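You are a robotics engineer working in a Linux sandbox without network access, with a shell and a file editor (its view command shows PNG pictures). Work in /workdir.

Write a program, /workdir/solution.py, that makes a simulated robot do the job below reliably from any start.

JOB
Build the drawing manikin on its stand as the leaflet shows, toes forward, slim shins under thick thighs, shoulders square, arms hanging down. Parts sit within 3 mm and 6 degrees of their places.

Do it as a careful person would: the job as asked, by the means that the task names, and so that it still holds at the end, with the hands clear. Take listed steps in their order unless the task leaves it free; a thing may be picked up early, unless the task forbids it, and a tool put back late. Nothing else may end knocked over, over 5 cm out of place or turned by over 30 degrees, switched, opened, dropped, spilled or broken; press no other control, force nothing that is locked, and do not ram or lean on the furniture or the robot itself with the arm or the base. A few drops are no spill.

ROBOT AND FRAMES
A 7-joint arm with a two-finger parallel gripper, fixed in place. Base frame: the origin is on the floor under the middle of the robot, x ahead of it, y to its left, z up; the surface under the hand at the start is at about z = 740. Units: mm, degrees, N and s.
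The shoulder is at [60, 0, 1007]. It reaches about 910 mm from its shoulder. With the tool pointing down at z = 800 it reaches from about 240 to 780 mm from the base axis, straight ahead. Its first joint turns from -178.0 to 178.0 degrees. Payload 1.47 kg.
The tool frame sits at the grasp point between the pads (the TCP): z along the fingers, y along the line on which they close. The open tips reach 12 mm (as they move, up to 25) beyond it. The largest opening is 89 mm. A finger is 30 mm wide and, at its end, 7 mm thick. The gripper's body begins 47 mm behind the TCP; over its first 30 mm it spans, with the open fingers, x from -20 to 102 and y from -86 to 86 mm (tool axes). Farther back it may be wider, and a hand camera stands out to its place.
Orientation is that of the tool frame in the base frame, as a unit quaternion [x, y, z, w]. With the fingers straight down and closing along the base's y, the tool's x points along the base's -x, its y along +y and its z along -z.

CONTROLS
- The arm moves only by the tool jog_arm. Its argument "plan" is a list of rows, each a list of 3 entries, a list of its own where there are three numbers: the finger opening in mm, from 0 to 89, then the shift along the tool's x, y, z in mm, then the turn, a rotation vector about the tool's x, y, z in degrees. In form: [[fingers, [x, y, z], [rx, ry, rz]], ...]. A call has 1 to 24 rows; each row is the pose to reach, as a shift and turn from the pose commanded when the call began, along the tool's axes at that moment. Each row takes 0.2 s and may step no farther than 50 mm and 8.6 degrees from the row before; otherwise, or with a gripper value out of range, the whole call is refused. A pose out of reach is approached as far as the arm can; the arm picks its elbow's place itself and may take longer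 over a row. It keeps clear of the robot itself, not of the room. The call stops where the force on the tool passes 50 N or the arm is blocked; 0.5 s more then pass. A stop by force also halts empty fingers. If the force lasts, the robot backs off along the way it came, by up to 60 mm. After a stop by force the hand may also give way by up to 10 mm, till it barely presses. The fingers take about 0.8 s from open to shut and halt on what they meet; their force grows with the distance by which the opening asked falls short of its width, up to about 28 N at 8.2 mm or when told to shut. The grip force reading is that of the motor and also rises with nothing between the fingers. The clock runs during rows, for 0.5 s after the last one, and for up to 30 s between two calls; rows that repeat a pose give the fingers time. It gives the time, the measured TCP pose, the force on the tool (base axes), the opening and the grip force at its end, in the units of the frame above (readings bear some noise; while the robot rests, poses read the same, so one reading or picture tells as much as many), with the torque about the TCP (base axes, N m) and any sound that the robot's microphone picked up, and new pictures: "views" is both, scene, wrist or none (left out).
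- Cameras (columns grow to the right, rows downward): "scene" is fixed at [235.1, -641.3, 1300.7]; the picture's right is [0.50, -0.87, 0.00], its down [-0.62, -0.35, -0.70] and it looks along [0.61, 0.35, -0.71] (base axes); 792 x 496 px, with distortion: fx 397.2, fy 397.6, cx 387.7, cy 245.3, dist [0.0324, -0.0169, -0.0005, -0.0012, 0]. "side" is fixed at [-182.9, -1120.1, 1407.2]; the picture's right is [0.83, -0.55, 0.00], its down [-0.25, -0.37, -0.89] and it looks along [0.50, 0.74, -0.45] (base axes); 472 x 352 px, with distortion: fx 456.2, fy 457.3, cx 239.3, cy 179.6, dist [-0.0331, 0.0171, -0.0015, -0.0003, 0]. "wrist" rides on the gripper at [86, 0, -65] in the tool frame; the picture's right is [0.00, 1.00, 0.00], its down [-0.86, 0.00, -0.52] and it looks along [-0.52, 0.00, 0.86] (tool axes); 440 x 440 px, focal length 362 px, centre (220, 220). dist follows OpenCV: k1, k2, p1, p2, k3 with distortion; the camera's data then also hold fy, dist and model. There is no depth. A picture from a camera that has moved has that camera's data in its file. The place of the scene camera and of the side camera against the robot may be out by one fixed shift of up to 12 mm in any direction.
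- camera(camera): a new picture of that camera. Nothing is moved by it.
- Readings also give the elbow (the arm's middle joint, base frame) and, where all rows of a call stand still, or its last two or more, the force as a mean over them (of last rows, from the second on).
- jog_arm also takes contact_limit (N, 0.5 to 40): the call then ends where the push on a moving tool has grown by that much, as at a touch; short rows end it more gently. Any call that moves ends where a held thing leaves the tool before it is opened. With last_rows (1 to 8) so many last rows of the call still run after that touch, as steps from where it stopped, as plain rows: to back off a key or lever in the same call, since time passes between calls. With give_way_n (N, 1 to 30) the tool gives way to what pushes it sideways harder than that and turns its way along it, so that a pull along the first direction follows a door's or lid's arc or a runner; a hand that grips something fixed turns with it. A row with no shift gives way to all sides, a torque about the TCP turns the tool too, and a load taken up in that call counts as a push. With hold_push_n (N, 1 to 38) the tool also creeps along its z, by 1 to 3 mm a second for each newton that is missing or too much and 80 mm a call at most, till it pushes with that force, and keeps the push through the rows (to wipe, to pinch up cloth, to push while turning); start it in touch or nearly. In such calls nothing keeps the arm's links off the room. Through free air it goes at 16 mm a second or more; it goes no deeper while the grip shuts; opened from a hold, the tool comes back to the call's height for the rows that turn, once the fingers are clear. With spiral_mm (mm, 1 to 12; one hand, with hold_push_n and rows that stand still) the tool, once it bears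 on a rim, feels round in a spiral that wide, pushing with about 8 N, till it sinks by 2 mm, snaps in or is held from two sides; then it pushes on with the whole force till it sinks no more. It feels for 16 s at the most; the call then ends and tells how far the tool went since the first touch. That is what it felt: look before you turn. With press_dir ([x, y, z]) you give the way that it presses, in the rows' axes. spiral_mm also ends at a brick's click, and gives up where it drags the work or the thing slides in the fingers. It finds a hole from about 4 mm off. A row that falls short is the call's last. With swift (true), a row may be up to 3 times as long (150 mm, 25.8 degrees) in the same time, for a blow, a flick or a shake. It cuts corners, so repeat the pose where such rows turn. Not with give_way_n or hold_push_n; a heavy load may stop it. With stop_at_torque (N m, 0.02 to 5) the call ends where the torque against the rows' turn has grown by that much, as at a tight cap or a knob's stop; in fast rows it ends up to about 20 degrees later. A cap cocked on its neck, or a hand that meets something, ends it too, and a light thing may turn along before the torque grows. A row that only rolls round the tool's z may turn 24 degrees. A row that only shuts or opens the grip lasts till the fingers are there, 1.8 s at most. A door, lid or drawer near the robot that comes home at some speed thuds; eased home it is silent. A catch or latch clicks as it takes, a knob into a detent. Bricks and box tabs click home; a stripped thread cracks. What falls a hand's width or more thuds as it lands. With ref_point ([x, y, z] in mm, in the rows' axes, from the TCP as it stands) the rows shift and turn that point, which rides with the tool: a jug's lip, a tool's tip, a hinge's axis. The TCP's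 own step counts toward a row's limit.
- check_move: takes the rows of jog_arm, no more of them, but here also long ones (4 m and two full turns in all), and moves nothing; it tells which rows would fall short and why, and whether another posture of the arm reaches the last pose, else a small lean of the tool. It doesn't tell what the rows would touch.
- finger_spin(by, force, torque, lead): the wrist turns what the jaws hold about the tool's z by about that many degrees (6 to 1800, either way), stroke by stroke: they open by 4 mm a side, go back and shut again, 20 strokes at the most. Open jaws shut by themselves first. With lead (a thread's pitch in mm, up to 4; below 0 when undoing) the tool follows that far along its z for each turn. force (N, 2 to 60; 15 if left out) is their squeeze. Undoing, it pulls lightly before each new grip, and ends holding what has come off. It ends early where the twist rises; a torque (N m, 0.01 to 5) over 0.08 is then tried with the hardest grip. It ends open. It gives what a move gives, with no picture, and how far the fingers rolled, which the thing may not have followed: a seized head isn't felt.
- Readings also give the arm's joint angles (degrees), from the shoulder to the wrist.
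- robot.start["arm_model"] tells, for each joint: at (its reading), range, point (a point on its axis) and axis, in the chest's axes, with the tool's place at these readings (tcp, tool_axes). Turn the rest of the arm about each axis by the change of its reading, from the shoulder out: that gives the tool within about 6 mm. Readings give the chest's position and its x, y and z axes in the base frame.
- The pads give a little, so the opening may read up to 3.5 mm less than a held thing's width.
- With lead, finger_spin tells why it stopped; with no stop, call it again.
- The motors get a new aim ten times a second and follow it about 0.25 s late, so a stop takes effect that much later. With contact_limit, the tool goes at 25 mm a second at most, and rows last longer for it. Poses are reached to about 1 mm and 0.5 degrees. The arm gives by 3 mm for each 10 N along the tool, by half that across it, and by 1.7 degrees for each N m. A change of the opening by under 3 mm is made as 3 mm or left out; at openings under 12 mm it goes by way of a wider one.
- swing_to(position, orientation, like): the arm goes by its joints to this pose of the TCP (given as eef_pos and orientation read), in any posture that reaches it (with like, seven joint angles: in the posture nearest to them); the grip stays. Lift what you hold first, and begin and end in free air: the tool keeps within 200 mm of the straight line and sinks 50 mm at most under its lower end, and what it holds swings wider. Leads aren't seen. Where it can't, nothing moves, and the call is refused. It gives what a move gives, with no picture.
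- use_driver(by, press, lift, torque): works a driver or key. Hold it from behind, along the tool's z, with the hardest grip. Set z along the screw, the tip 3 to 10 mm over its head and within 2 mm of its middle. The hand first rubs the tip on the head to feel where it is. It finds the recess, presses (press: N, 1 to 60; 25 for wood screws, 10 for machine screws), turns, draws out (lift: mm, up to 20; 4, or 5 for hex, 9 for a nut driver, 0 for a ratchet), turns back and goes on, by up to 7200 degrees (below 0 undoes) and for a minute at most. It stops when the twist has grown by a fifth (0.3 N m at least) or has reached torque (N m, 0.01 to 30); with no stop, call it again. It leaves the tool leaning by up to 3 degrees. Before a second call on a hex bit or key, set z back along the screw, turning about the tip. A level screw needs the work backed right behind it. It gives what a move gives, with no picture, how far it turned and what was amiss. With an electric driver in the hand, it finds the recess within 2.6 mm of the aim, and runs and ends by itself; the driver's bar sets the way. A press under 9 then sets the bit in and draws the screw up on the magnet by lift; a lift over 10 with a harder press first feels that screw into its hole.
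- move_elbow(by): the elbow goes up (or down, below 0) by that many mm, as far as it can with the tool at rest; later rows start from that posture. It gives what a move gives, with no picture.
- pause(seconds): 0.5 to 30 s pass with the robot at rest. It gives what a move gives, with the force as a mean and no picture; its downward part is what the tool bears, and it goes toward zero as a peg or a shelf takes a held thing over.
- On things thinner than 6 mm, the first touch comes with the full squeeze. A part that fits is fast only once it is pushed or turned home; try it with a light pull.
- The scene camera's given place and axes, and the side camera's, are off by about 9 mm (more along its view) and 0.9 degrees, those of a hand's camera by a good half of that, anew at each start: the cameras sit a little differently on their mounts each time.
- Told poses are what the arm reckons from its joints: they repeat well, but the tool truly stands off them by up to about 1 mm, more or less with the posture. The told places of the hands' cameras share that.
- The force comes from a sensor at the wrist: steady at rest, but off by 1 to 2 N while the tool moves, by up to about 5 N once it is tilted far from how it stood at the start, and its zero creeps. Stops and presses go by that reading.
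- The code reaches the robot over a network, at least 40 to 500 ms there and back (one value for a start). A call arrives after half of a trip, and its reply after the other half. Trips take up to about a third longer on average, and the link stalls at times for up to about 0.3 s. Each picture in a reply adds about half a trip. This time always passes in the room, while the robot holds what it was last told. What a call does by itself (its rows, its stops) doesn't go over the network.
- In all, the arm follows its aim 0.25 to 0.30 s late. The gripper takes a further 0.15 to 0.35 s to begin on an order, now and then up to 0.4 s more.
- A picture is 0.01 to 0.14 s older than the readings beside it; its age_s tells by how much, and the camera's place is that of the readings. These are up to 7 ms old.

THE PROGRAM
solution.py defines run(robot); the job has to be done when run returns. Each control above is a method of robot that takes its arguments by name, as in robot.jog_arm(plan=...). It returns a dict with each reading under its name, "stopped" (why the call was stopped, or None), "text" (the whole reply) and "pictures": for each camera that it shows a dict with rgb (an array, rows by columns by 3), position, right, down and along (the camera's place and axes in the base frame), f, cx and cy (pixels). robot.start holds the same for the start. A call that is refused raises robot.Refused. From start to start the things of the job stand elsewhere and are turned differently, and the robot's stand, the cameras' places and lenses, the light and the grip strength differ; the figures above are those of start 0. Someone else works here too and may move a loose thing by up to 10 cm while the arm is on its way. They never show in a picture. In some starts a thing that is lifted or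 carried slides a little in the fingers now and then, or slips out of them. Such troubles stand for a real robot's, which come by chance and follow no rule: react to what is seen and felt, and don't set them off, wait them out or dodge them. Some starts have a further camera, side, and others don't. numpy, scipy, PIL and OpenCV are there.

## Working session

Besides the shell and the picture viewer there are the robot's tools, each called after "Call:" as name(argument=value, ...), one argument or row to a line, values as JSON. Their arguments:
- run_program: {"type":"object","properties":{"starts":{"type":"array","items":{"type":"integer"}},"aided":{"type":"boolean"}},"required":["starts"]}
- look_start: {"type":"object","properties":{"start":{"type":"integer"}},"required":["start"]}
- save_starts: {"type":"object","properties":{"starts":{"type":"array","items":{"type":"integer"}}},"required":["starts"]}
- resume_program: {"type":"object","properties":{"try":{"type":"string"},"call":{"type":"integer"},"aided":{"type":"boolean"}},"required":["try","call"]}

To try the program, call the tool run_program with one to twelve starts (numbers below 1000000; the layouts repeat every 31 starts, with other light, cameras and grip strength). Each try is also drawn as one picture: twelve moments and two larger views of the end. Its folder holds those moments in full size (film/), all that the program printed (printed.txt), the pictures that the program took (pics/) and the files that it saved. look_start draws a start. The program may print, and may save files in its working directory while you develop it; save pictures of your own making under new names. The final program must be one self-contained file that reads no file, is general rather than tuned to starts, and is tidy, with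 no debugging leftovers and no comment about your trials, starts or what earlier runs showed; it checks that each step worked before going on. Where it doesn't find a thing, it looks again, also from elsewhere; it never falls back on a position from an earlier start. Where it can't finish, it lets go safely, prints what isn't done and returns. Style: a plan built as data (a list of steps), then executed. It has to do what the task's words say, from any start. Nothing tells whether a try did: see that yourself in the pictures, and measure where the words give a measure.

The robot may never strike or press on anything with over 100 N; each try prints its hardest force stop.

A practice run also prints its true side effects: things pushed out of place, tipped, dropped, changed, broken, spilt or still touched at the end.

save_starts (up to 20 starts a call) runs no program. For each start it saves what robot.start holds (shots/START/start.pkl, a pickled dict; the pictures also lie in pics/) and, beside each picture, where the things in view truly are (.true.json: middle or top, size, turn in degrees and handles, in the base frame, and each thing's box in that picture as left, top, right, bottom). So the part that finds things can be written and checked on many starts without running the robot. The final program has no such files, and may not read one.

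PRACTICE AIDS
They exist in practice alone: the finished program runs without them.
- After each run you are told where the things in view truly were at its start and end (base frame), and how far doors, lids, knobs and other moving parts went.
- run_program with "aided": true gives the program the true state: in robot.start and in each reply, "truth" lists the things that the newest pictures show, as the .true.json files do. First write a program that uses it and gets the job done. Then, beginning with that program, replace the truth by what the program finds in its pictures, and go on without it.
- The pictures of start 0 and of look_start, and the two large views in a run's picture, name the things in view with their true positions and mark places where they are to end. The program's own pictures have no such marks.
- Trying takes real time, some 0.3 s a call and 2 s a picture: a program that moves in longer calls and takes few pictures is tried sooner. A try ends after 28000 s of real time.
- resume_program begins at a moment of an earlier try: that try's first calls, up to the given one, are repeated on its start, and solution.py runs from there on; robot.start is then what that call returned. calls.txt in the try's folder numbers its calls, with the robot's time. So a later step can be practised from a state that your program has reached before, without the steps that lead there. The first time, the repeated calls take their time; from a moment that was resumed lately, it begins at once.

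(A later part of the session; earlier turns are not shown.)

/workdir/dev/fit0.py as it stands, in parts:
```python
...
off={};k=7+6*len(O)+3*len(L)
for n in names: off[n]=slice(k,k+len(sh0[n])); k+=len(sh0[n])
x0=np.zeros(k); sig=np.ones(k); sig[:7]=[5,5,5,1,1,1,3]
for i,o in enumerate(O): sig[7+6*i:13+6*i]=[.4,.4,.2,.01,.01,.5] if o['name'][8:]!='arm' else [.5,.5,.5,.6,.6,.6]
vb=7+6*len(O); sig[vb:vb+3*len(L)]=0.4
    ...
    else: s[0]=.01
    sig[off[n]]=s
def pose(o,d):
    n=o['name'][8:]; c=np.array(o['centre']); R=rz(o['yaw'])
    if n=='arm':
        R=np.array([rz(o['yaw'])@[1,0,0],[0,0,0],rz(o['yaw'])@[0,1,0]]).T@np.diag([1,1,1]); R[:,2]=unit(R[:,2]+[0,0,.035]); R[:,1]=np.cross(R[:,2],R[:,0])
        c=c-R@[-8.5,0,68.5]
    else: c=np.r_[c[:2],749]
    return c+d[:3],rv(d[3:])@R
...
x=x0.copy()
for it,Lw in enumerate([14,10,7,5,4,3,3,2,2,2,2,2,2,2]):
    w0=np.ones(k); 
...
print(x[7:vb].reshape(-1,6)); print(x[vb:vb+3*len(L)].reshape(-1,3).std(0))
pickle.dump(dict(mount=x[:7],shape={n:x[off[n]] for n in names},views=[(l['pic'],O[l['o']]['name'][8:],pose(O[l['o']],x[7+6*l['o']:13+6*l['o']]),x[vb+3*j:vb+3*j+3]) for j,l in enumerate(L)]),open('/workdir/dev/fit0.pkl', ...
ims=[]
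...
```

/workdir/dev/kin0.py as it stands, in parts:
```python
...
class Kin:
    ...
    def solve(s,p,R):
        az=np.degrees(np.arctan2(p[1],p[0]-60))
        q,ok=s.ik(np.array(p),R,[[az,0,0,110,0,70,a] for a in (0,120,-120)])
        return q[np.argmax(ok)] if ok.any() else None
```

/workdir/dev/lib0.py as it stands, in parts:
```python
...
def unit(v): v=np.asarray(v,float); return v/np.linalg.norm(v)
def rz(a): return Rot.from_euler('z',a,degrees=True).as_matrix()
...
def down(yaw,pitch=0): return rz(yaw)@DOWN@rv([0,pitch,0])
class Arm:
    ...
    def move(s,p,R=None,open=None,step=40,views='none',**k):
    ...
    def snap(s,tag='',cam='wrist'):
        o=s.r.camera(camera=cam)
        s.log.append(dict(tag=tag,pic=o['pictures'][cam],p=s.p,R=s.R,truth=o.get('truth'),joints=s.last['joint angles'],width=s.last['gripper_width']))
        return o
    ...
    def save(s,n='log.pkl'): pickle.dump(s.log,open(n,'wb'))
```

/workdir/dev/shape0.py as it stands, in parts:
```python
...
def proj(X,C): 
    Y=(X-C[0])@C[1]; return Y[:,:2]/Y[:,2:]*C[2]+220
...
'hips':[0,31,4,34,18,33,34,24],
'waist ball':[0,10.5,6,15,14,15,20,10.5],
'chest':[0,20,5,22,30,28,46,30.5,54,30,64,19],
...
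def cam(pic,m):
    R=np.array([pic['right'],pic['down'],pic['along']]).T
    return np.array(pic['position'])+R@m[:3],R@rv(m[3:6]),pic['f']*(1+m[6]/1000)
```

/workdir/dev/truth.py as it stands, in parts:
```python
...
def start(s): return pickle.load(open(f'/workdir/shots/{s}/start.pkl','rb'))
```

View /tmp/a.png

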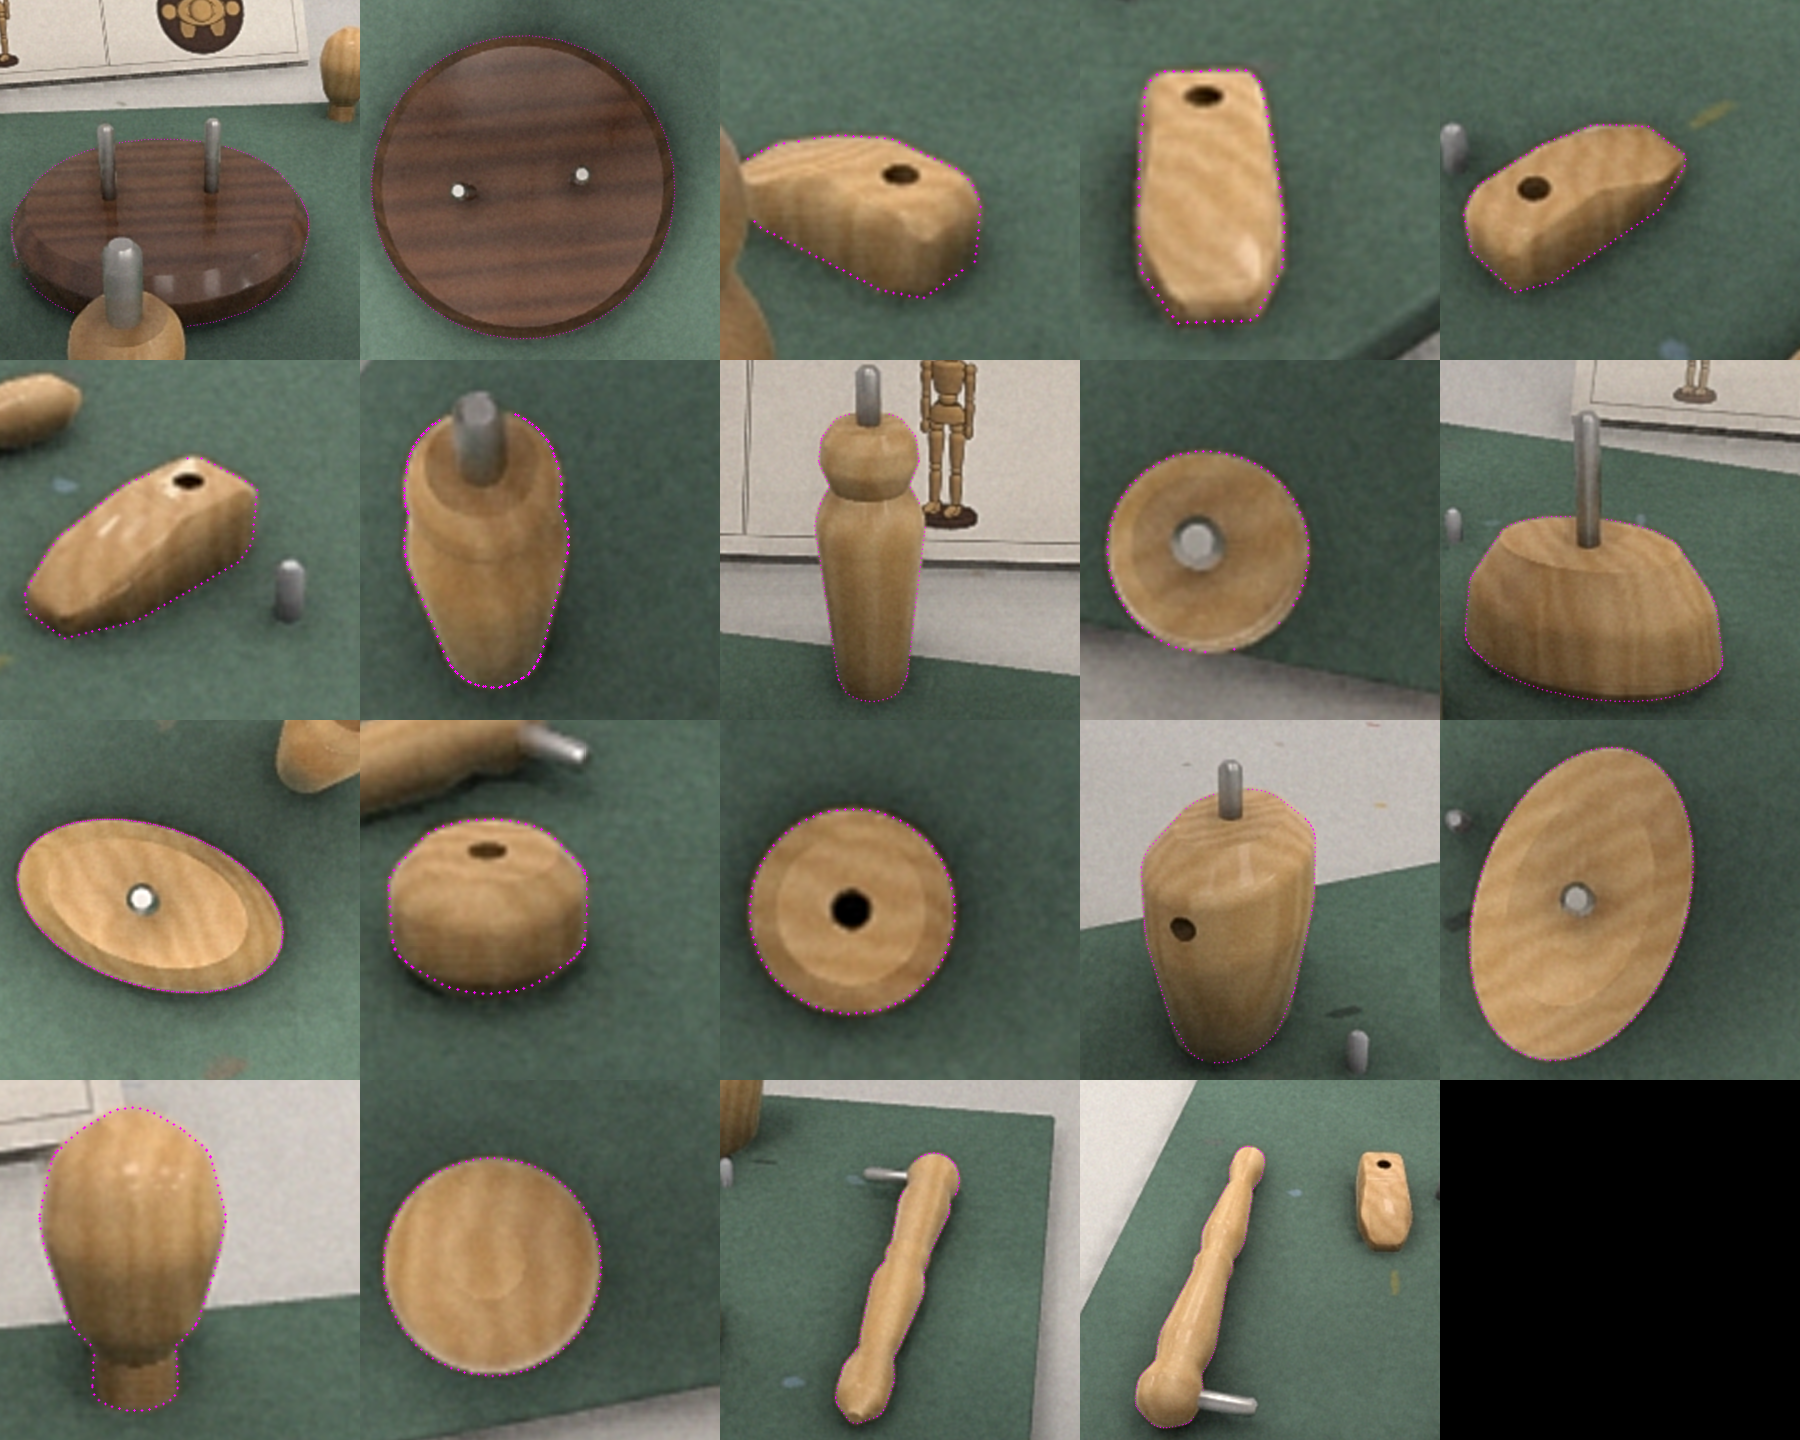

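```bash
cd /workdir/dev; python3 - <<'E'
s=open('fit0.py').read()
s=s.replace("sig[:7]=[5,5,5,1,1,1,3]","sig[:7]=[5,5,5,1,1,1,.001]")
s=s.replace("[.4,.4,.2,.01,.01,.5]","[1,1,.1,.01,.01,.5]").replace("np.r_[c[:2],749]","np.r_[c[:2],748]")
s=s.replace("    sig[off[n]]=s","    if n in('waist ball','head'): s[-2]=.05\n    if n=='foot': s[[29,32,35]]=.05\n    sig[off[n]]=s")
s=s.replace("[14,10,7,5,4,3,3,2,2,2,2,2,2,2]","[14,14,10,10,7,5,4,3,3,2,2,2,2,2,2,2,2,2,2,2]")
open('fit0.py','w').write(s)
E
python3 fit0.py | tail -22; cat > feat0.py <<'E'
from shape0 import *
F=pickle.load(open('fit0.pkl','rb'))
def tri(obs):
    A=np.zeros((3,3));b=np.zeros(3)
    for o,d in obs: M=np.eye(3)-np.outer(d,d); A+=M; b+=M@o
    X=np.linalg.solve(A,b); return X.round(2),np.round([np.linalg.norm(np.cross(X-o,d)) for o,d in obs],2)
def dark(n,g,nrm):
    obs=[];rad=[]
    for pic,nm,(c,R),dv in F['views']:
        if nm!=n: continue
        C=cam(pic,F['mount']); o=R.T@(C[0]-c-dv); co=unit(o-g)@nrm
        if co<.4: continue
        u=proj((R@g+c+dv)[None],C)[0]; i=np.int32(u); h=13
        p=pic['rgb'][i[1]-h:i[1]+h+1,i[0]-h:i[0]+h+1,0].astype(float); med=np.percentile(p,75); w=np.clip((med*.8-p)/(med*.4),0,1)
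        k,lab=cv2.connectedComponents((w>0).astype(np.uint8)); l=lab.ravel()[cv2.blur(p,(3,3))[...].ravel().argmin()]; w*=lab==l
        yy,xx=np.mgrid[-h:h+1,-h:h+1]; q=i+np.array([(w*xx).sum(),(w*yy).sum()])/w.sum()
        obs.append((o,R.T@C[1]@unit([*((q-220)/C[2]),1]))); rad.append(np.sqrt(w.sum()/np.pi/co)*np.linalg.norm(o-g)/C[2])
    print(n,*tri(obs),np.round(rad,2))
dark('foot',np.array([0,12,16.]),[0,0,1]); dark('waist ball',np.array([0,0,20.]),[0,0,1])
dark('chest',np.array([31,0,47.]),[1,0,0]); dark('chest',np.array([-31,0,47.]),[-1,0,0])
# rectified pictures of the pins: a plane through the pin axis facing the camera
ims=[]
for n,g,ax in [('stand',[21,0,50],[0,0,1]),('stand',[-21,0,50],[0,0,1]),('shin',[0,0,84],[0,0,1]),('thigh',[0,0,92],[0,0,1]),('hips',[0,0,68],[0,0,1]),('chest',[0,0,76],[0,0,1]),('arm',[-27,0,127],[-1,0,0])]:
    k=0
    for pic,nm,(c,R),dv in F['views']:
        if nm!=n: continue
        C=cam(pic,F['mount']); o=R.T@(C[0]-c-dv)
        if abs(unit(o-g)@ax)>.75 or k>=3: continue
        k+=1; e=unit(np.cross(ax,o-g)); a,b=np.meshgrid(np.arange(-7,7,1/15),np.arange(5,-22,-1/15))
        X=np.array(g)+a[...,None]*e+b[...,None]*np.array(ax); uv=proj(X.reshape(-1,3)@R.T+c+dv,C).reshape(*a.shape,2).astype(np.float32)
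        im=cv2.remap(pic['rgb'][...,::-1],uv,None,cv2.INTER_CUBIC).copy(); im[75,::3]=(255,0,255); im[::3,60]=(255,0,255); im[::3,150]=(255,0,255)
        for z in range(0,22,5): im[75+15*z,:10]=(0,255,255)
        cv2.putText(im,n,(0,15),0,.6,(255,255,255)); ims.append(im)
while len(ims)%8: ims.append(ims[0]*0)
cv2.imwrite('/tmp/a.png',np.vstack([np.hstack(ims[i:i+8]) for i in range(0,len(ims),8)]))
E
python3 feat0.py
```

```text
18 13451 0.182 [-5.63 -2.24 -6.63 -0.85 -0.35  0.18 -0.  ]
19 13447 0.183 [-5.63 -2.22 -6.72 -0.84 -0.35  0.18 -0.  ]
shin [-0.0, 6.63, 4.62, 7.97, 46.2, 10.87, 52.8, 9.4, 57.36, 7.7, 62.58, 9.61, 66.92, 9.07, 69.9, 6.8]
thigh [0.0, 8.76, 3.18, 9.93, 50.83, 14.19, 56.05, 12.73, 61.46, 9.74, 68.62, 12.39, 74.03, 11.53, 77.84, 8.7]
hips [0.0, 31.24, 3.84, 35.14, 19.47, 32.56, 33.69, 23.3, 0.58]
waist ball [0.0, 9.96, 5.03, 15.31, 14.49, 15.43, 19.99, 11.09]
chest [0.0, 20.93, 9.65, 25.41, 32.45, 31.02, 36.92, 31.77, 52.83, 31.43, 61.48, 19.71, 0.65]
head [-0.0, 7.92, 9.56, 7.27, 15.51, 11.7, 28.42, 15.12, 35.04, 16.05, 45.31, 13.56, 48.6, 10.37, 53.0, 4.6]
stand [0.0, 57.33, 9.86, 58.13, 17.19, 52.63]
arm [-0.0, 2.04, 6.03, 6.6, 15.35, 7.24, 21.91, 5.79, 24.62, 5.16, 56.16, 8.37, 62.13, 7.52, 65.46, 6.6, 79.97, 6.78, 101.01, 8.86, 108.0, 9.4, 117.69, 7.55, 124.24, 10.03, 126.81, 10.36, 132.32, 8.89, 136.01, 3.98, 136.88, 1.58]
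foot [6.59, 23.37, 0.0, 9.31, 17.09, 0.0, 10.01, -10.08, -0.0, 5.21, -22.47, 0.0, 6.52, 24.26, 11.92, 8.97, 20.14, 13.19, 9.86, 4.68, 11.45, 10.26, -10.96, 8.76, 5.37, -22.67, 3.9, 5.77, 20.2, 15.99, 7.06, 19.41, 15.99, 7.57, 5.04, 15.98, 8.66, -16.94, 6.18]
[[-1.41 -0.34  0.41 -0.01  0.01  0.29]
 [-2.26 -0.23 -0.02  0.    0.   -0.18]
 [-0.95 -1.01  0.02 -0.    0.   -0.71]
 [-1.31 -0.67 -0.04 -0.    0.    0.03]
 [-0.91 -0.35 -0.01 -0.   -0.   -0.45]
 [-1.18 -0.01  0.02 -0.   -0.    0.11]
 [-1.8  -0.09 -0.02  0.    0.    0.11]
 [-0.99 -0.59  0.12 -0.   -0.   -0.17]
 [-0.87 -0.66 -0.01 -0.   -0.    0.1 ]
 [-1.18 -1.31  0.12 -0.21  0.54  0.13]]
[0.4  0.42 0.49]
foot [-0.07 12.52 15.63] [0.26 0.06 0.11 0.07 0.19 0.12 0.24 0.23 0.13 0.07 0.09 0.07 0.09 0.18] [2.85 2.97 3.01 2.95 2.81 2.91 2.77 2.86 2.96 2.98 3.02 2.92 2.76 2.96]
waist ball [ 0.13 -0.74 22.77] [3.45 3.77 2.42 1.33 0.72 1.47 2.33 2.29] [7.25 6.09 2.94 3.   2.97 2.94 2.81 2.94]
chest [31.68 -0.28 46.32] [0.2 0.2] [3.09 3.02]Traceback (most recent call last):
  File "/workdir/dev/feat0.py", line 20, in <module>
    dark('chest',np.array([31,0,47.]),[1,0,0]); dark('chest',np.array([-31,0,47.]),[-1,0,0])
                                                ~~~~^^^^^^^^^^^^^^^^^^^^^^^^^^^^^^^^^^^^^^^^
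  File "/workdir/dev/feat0.py", line 18, in dark
    print(n,*tri(obs),np.round(rad,2))
             ~~~^^^^^
  File "/workdir/dev/feat0.py", line 6, in tri
    X=np.linalg.solve(A,b); return X.round(2),np.round([np.linalg.norm(np.cross(X-o,d)) for o,d in obs],2)
    r = gufunc(a, b, signature=signature)
    raise LinAlgError("Singular matrix")
numpy.linalg.LinAlgError: Singular matrix
```

View /tmp/a.png

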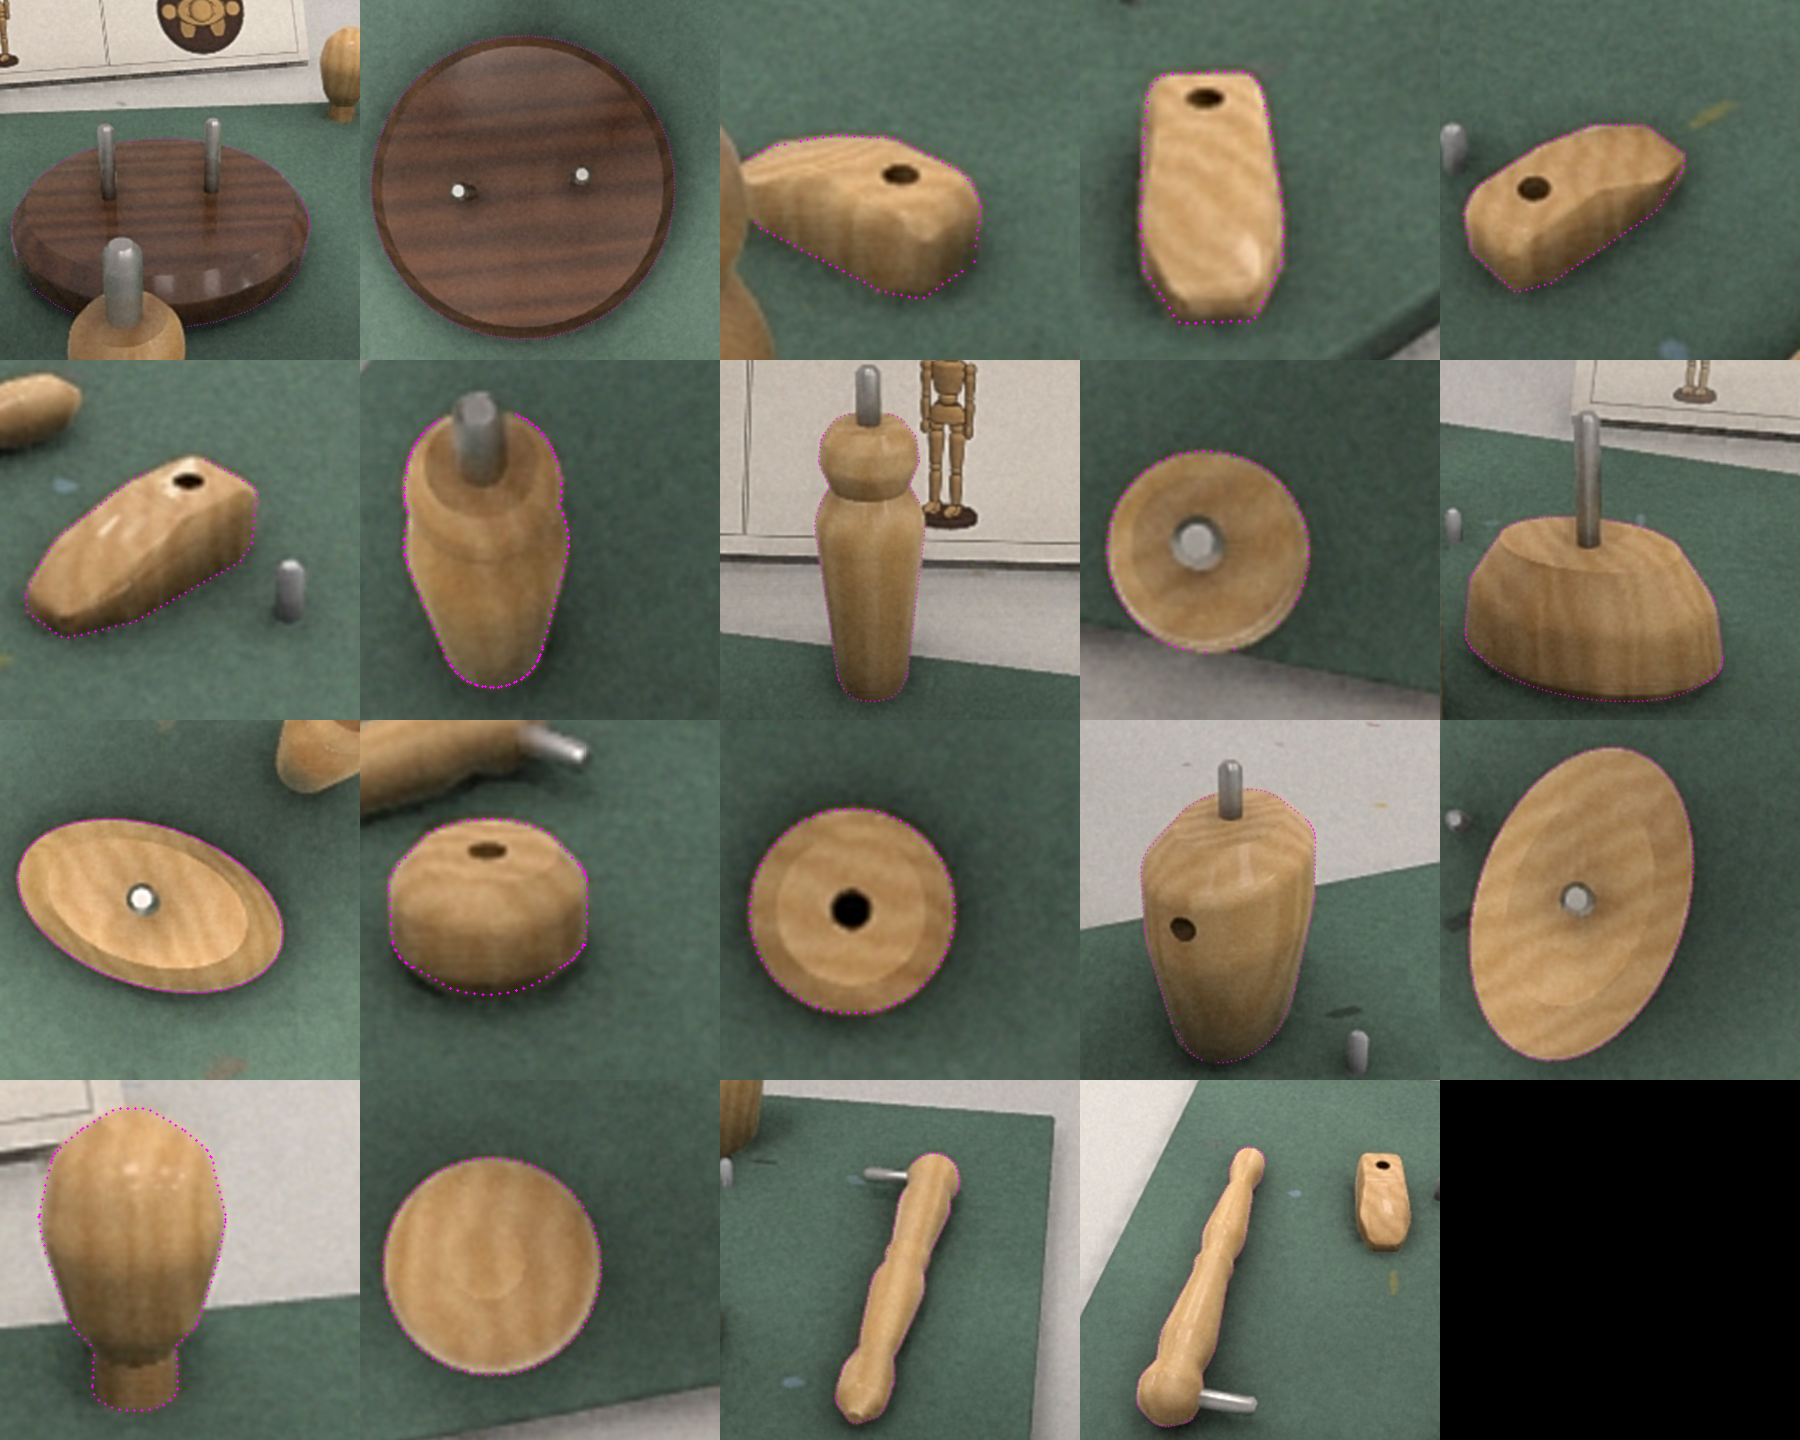

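```bash
cd /workdir/dev; python3 - <<'E'
s=open('fit0.py').read()
s=s.replace("[1,1,.1,.01,.01,.5]","[1,1,1.5,.01,.01,.5]")
s=s.replace("    sig[off[n]]=s","    if n=='stand': s[[1,3]]=.02\n    if n=='hips': s[3]=.02\n    if n=='arm': s[-2]=.05\n    sig[off[n]]=s")
open('fit0.py','w').write(s)
s=open('feat0.py').read()
s=s.replace("; dark('chest',np.array([-31,0,47.]),[-1,0,0])","")
open('feat0.py','w').write(s)
E
python3 fit0.py | tail -21; python3 feat0.py
```

```text
19 13365 0.182 [-5.63 -1.05 -3.38 -0.74 -0.32  0.15 -0.  ]
shin [0.0, 6.09, 4.96, 7.79, 45.89, 10.65, 51.55, 9.51, 56.89, 7.66, 62.23, 9.41, 66.43, 8.88, 69.32, 6.67]
thigh [0.0, 8.25, 3.25, 9.68, 50.23, 13.9, 55.3, 12.55, 60.7, 9.55, 67.85, 12.12, 73.14, 11.29, 76.86, 8.51]
hips [0.0, 30.58, 3.37, 34.06, 18.65, 31.74, 32.6, 22.73, 0.58]
waist ball [0.0, 9.25, 5.37, 15.03, 14.66, 15.15, 19.99, 10.97]
chest [0.0, 21.14, 8.46, 24.77, 32.73, 30.69, 37.4, 31.09, 51.11, 30.68, 59.59, 19.18, 0.65]
head [-0.0, 7.75, 9.21, 7.19, 15.45, 11.54, 29.01, 15.06, 34.99, 15.68, 44.68, 13.21, 48.68, 9.15, 53.0, 3.04]
stand [0.0, 56.96, 8.11, 57.01, 15.47, 51.44]
arm [0.0, 1.97, 6.03, 6.5, 15.09, 7.13, 21.92, 5.63, 24.29, 5.07, 55.38, 8.24, 61.24, 7.37, 64.4, 6.49, 78.82, 6.69, 102.37, 9.0, 106.72, 9.17, 115.73, 7.43, 122.78, 10.05, 126.24, 9.9, 130.44, 8.55, 135.28, 1.46, 137.0, -0.04]
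foot [6.53, 23.17, 0.0, 9.12, 16.87, 0.0, 9.77, -9.68, -0.0, 5.06, -21.74, 0.0, 6.49, 24.05, 11.83, 8.84, 19.55, 13.49, 9.72, 2.47, 11.68, 10.08, -10.56, 8.58, 5.28, -22.01, 3.85, 5.94, 19.86, 15.99, 6.48, 18.32, 16.0, 7.16, 5.32, 15.98, 8.51, -16.35, 6.1]
[[-1.71 -0.28  4.26 -0.01  0.01  0.26]
 [-2.52 -0.07  0.95 -0.    0.   -0.11]
 [-0.82 -0.85  1.13 -0.    0.   -0.65]
 [-1.36 -0.62  0.86 -0.    0.    0.01]
 [-1.1  -0.36  1.35 -0.   -0.   -0.44]
 [-1.51 -0.1   2.85 -0.   -0.    0.16]
 [-1.93 -0.2   0.64  0.    0.    0.14]
 [-1.22 -0.42  3.05 -0.   -0.   -0.14]
 [-1.07 -0.54  1.35 -0.   -0.    0.08]
 [-0.32 -1.02  0.84  0.05  0.54  0.16]]
[0.27 0.35 0.43]
foot [-0.05 12.56 15.44] [0.25 0.09 0.16 0.03 0.22 0.1  0.26 0.25 0.14 0.13 0.1  0.09 0.08 0.23] [2.8  2.92 2.95 2.9  2.75 2.85 2.72 2.81 2.91 2.92 2.96 2.86 2.71 2.9 ]
waist ball [ 0.13 -0.73 22.81] [3.38 3.7  2.38 1.29 0.72 1.44 2.29 2.25] [7.11 5.98 2.88 2.94 2.92 2.89 2.76 2.88]
chest [30.92 -0.27 44.75] [0.18 0.18] [3.01 2.96]
```

View /tmp/a.png

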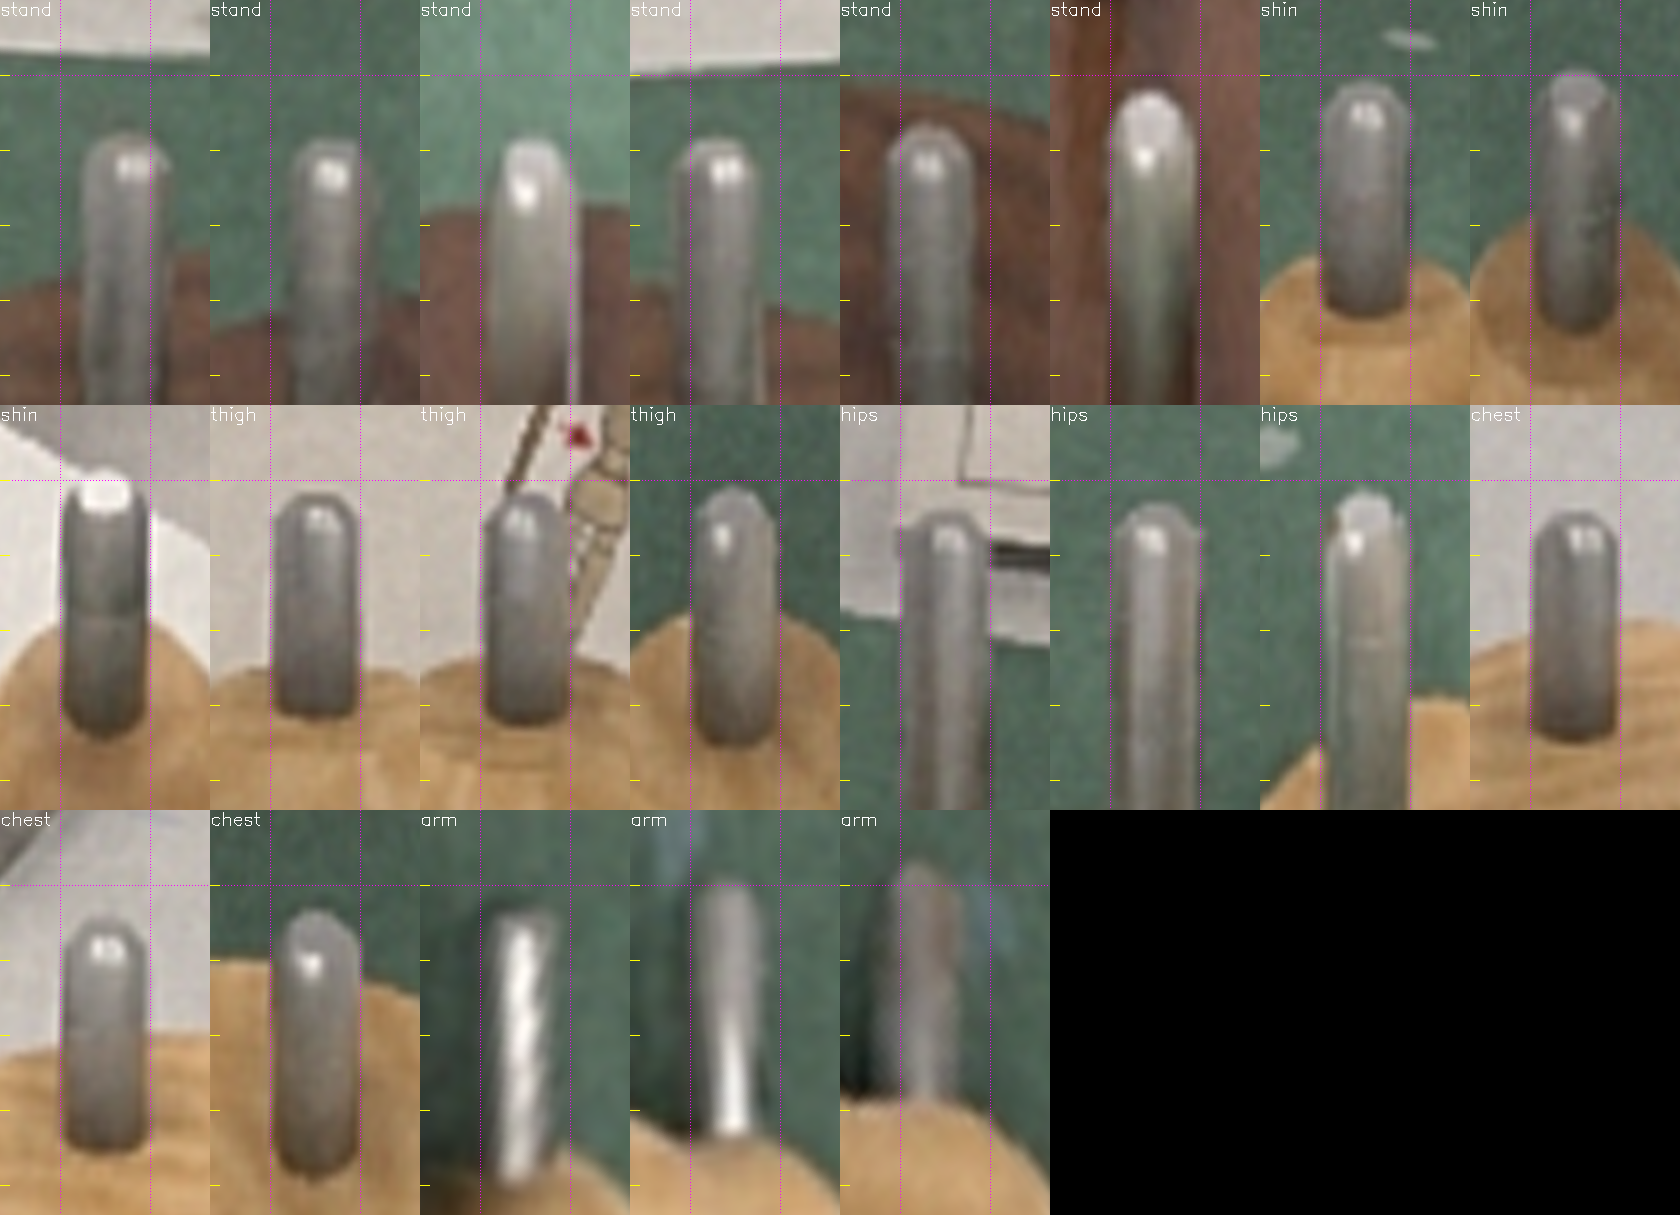

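```bash
cd /workdir; cat > dev/exp0.py <<'E'
np.set_printoptions(precision=2,suppress=True,linewidth=200)
OFF=np.array([-1.3,-0.4,0])
def tip(w): return 12+np.sqrt(55**2-(w/2-9)**2)-42.04
class X(Arm):
    def __init__(s,robot):
        Arm.__init__(s,robot); s.K=Kin(robot.start if 'arm_model' in robot.start else pickle.load(open('/workdir/shots/0/start.pkl','rb')))
    def show(s,t):
        o=s.last; print(t,'t',o['time'],'p',s.p,'F',o['ft_force'],'T',o['ft_torque'],'w',o['gripper_width'],o['finger_force'],o['stopped'] or '', [l for l in o['text'].split('\n') if l.split(':')[0] not in('time','eef_pos','orientation','ft_force','ft_torque','gripper_width','finger_force','joint angles','elbow','chest position','chest axes',"joints allow a turn about the tool's z of")])
    def swing(s,p,R):
        q=s.K.solve(p,R); s.last=s.r.swing_to(position=list(p),orientation=list(Rot.from_matrix(R).as_quat()),like=list(q))
    def over(s,p,R,z=960):
        s.move([*s.p[:2],max(z,s.p[2])]); s.swing(np.r_[p[:2],max(z,p[2])],R); s.move(p,R,step=30)
    def exact(s,p,R,n=2):
        for i in range(n): s.move(p,R)
    def jog(s,d,w=None,n=1,**k):
        if w is not None: s.open=w
        d=s.R.T@np.array(d,float); s.last=s.r.jog_arm(plan=[[s.open,list(d*(i+1)/n),[0,0,0]] for i in range(n)],**k)
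    def wait(s,t=.5): s.last=s.r.pause(seconds=t)
    def truth(s,*names):
        o=s.snap('t','scene'); T=[t for t in o['truth'] if t['name'][8:] in names]
        print('   truth',[(t['name'][8:],t['centre'],t['yaw'],t['tilt']) for t in T]); return T
E
cat dev/lib0.py dev/kin0.py dev/exp0.py > solution.py; cat >> solution.py <<'E'
def run(robot):
    a=X(robot)
    S=np.array([458,-176,749.])+OFF; RS=rz(94)
    hole=np.array([404,-459,749.])+rz(100)@[0,12.3,0]+OFF
    R=down(100-90+180)
    g=hole+[0,0,2+tip(20)]
    a.open=34; a.over(g+[0,0,40],R); a.show('above'); a.wait(1); a.show('wait'); a.snap('pre')
    a.move(g,R,step=15); print(g); a.show('down'); a.move(g,R); a.show('again'); a.move(g,R); a.show('again')
    for d in (.2,.2,.2,-.2,-.2,-.2): a.jog([d,0,0]); a.show('tiny')
    a.jog([0,0,0],0); a.show('grip'); a.wait(); a.show('grip'); print(Rot.from_matrix(a.R.T@R).as_rotvec(degrees=True))
    rel=a.p-hole
    a.jog([0,0,40],n=2); a.wait(); a.show('lift'); a.snap('held')
    R=down(94-90+180); P=S+RS@[21,0,50]
    a.over(P+rel+[0,0,5],R); a.exact(P+rel+[0,0,5],R); a.wait(); a.show('over pin'); a.snap('over')
    for off in (4,3,2.5,2,1.5,1):
        a.exact(P+rel+[0,off,3],R); a.jog([0,0,-8],n=8,contact_limit=2); a.wait(); a.show(f'touch {off} dz {(a.p-rel-P)}')
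        if (a.p-rel-P)[2]<-3: break
        a.jog([0,0,4])
    a.snap('in'); a.truth('stand','foot')
    for i in range(15):
        a.jog([0,0,-2]); a.wait(); a.show(f'dz {(a.p-rel-P)}')
        if a.last['ft_force'][2]>10: break
    a.truth('stand','foot')
    for i in range(8):
        a.jog([0.5,0,0]); a.wait(); a.show('side')
    a.truth('stand','foot')
    a.save()
E
```

```text
(no output)
```

Call:
run_program(
  starts=[0],
  aided=true,
)

```text
start 0: the program ran to its end; ended at 114 s after 94 calls; force stops 0; side effects: manikin foot is still touched; picture: runs/007_start0/film.png
truly, at the start (base frame, mm): manikin stand middle [458.0, -176.0, 774.0], turned 94.0 degrees; manikin foot middle [310.0, 126.0, 757.0], turned -130.0 degrees; manikin shin middle [404.0, 42.0, 791.0], turned 139.0 degrees; manikin thigh middle [295.0, 29.0, 795.0], turned -84.0 degrees; manikin foot middle [404.0, -459.0, 757.0], turned 100.0 degrees; manikin shin middle [330.0, -166.0, 791.0], turned 21.0 degrees; manikin thigh middle [584.0, -65.0, 795.0], turned -3.0 degrees; manikin hips middle [454.0, 19.0, 783.0], turned -85.0 degrees; manikin waist ball middle [442.0, 213.0, 759.0], turned 168.0 degrees; manikin chest middle [540.0, -409.0, 787.0], turned 141.0 degrees; manikin head middle [578.0, -288.0, 775.0], turned -145.0 degrees; manikin arm middle [434.0, 264.0, 757.0], turned 91.0 degrees; manikin arm middle [452.0, -509.0, 757.0], turned -89.0 degrees; manikin work board middle [441.0, -123.0, 750.0], turned -89.0 degrees; manikin leaflet middle [764.0, -80.0, 873.0], turned -80.0 degrees
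truly, at the end (base frame, mm): manikin stand middle [462.0, -175.0, 774.0], turned 93.0 degrees; manikin foot middle [310.0, 126.0, 757.0], turned -130.0 degrees; manikin shin middle [404.0, 42.0, 791.0], turned 139.0 degrees; manikin thigh middle [295.0, 29.0, 795.0], turned -84.0 degrees; manikin foot middle [473.0, -154.0, 794.0], turned 94.0 degrees; manikin shin middle [331.0, -166.0, 791.0], turned 21.0 degrees; manikin thigh middle [584.0, -65.0, 795.0], turned -3.0 degrees; manikin hips middle [454.0, 19.0, 783.0], turned -85.0 degrees; manikin waist ball middle [442.0, 213.0, 759.0], turned 168.0 degrees; manikin chest middle [540.0, -409.0, 787.0], turned 141.0 degrees; manikin head middle [578.0, -288.0, 775.0], turned -145.0 degrees; manikin arm middle [434.0, 261.0, 755.0], turned 91.0 degrees; manikin arm middle [452.0, -507.0, 755.0], turned -89.0 degrees; manikin work board middle [442.0, -123.0, 750.0], turned -89.0 degrees; manikin leaflet middle [764.0, -80.0, 873.0], turned -80.0 degrees
['mean force: [-0.08, -0.07, -0.03]']
dz [ 0.25  0.32 -1.2 ] t 79.2 p [ 455.4 -155.1  825.6] F [-0.1, 0.0, 0.0] T [-0.01, 0.0, 0.01] w 20.5 28.3  ['mean force: [-0.03, -0.03, -0.07]']
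dz [ 0.25  0.12 -1.7 ] t 81.5 p [ 455.4 -155.3  825.1] F [-1.9, 0.3, 3.2] T [-0.01, 0.04, 0.01] w 20.5 28.3  ['mean force: [-1.74, 0.35, 3.39]']
dz [-0.25  1.02 -5.6 ] t 83.7 p [ 454.9 -154.4  821.2] F [0.2, -0.8, 0.1] T [0.01, 0.05, 0.01] w 20.5 27.8  ['mean force: [0.21, -0.88, 0.08]']
dz [-0.05  0.82 -7.3 ] t 86.0 p [ 455.1 -154.6  819.5] F [0.0, 0.0, 0.3] T [0.0, 0.01, 0.01] w 20.5 27.8  ['mean force: [0.11, -0.17, 0.28]']
dz [ 0.05  1.02 -8.8 ] t 88.2 p [ 455.2 -154.4  818. ] F [0.4, -0.3, 2.2] T [-0.01, 0.04, 0.02] w 20.5 28.1  ['mean force: [0.14, -0.38, 2.07]']
dz [ 0.05  1.02 -9.  ] t 90.5 p [ 455.2 -154.4  817.8] F [-1.2, 0.3, 4.9] T [0.02, 0.0, 0.01] w 20.5 28.5  ['mean force: [-1.3, 0.23, 5.1]']
dz [ 0.15  0.72 -9.4 ] t 92.7 p [ 455.3 -154.7  817.4] F [-3.3, 0.8, 9.0] T [0.07, -0.02, 0.01] w 20.5 28.0  ['mean force: [-3.46, 1.03, 9.26]']
dz [ 0.35  0.62 -9.9 ] t 94.9 p [ 455.5 -154.8  816.9] F [-5.5, 1.7, 13.0] T [0.07, -0.08, 0.01] w 20.5 28.5  ['mean force: [-5.61, 1.77, 13.35]']
   truth [('stand', [458.0, -175.0, 774.0], 94.0, 0), ('foot', [310.0, 126.0, 757.0], -130.0, 0), ('foot', [469.0, -154.0, 797.0], 94.0, 4)]
side t 97.7 p [ 455.5 -154.7  816.2] F [-4.3, 1.2, 10.7] T [0.06, -0.07, 0.02] w 20.5 27.9  ['mean force: [-4.42, 1.29, 10.96]']
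side t 99.9 p [ 455.9 -154.8  816. ] F [-5.5, 1.0, 11.5] T [0.04, -0.02, 0.01] w 20.5 27.9  ['mean force: [-5.86, 0.87, 11.73]']
side t 102.2 p [ 456.2 -154.7  815.6] F [-4.8, 0.7, 9.5] T [0.03, -0.03, 0.01] w 20.5 28.1  ['mean force: [-4.99, 0.54, 9.65]']
side t 104.4 p [ 456.3 -154.7  815.2] F [-5.0, 0.5, 9.5] T [0.06, -0.03, 0.01] w 20.5 27.6  ['mean force: [-5.13, 0.54, 9.67]']
side t 106.7 p [ 456.6 -154.6  814.9] F [-4.0, 0.2, 7.6] T [0.05, 0.02, 0.01] w 20.5 27.7  ['mean force: [-4.28, 0.21, 7.94]']
side t 108.9 p [ 457.2 -154.7  814.5] F [-4.9, 1.5, 8.3] T [0.06, 0.02, 0.02] w 20.5 27.7  ['mean force: [-5.08, 1.5, 8.4]']
side t 111.2 p [ 459.6 -155.   813.8] F [-0.6, -1.2, 4.7] T [0.06, -0.04, 0.0] w 20.5 27.9  ['mean force: [-0.62, -0.95, 4.76]']
side t 113.5 p [ 459.7 -154.9  813.6] F [-0.8, -1.2, 4.3] T [0.04, -0.01, 0.02] w 20.5 28.2  ['mean force: [-0.99, -1.14, 4.33]']
   truth [('stand', [462.0, -175.0, 774.0], 93.0, 0), ('foot', [310.0, 126.0, 757.0], -130.0, 0), ('foot', [473.0, -154.0, 794.0], 94.0, 3)]
```

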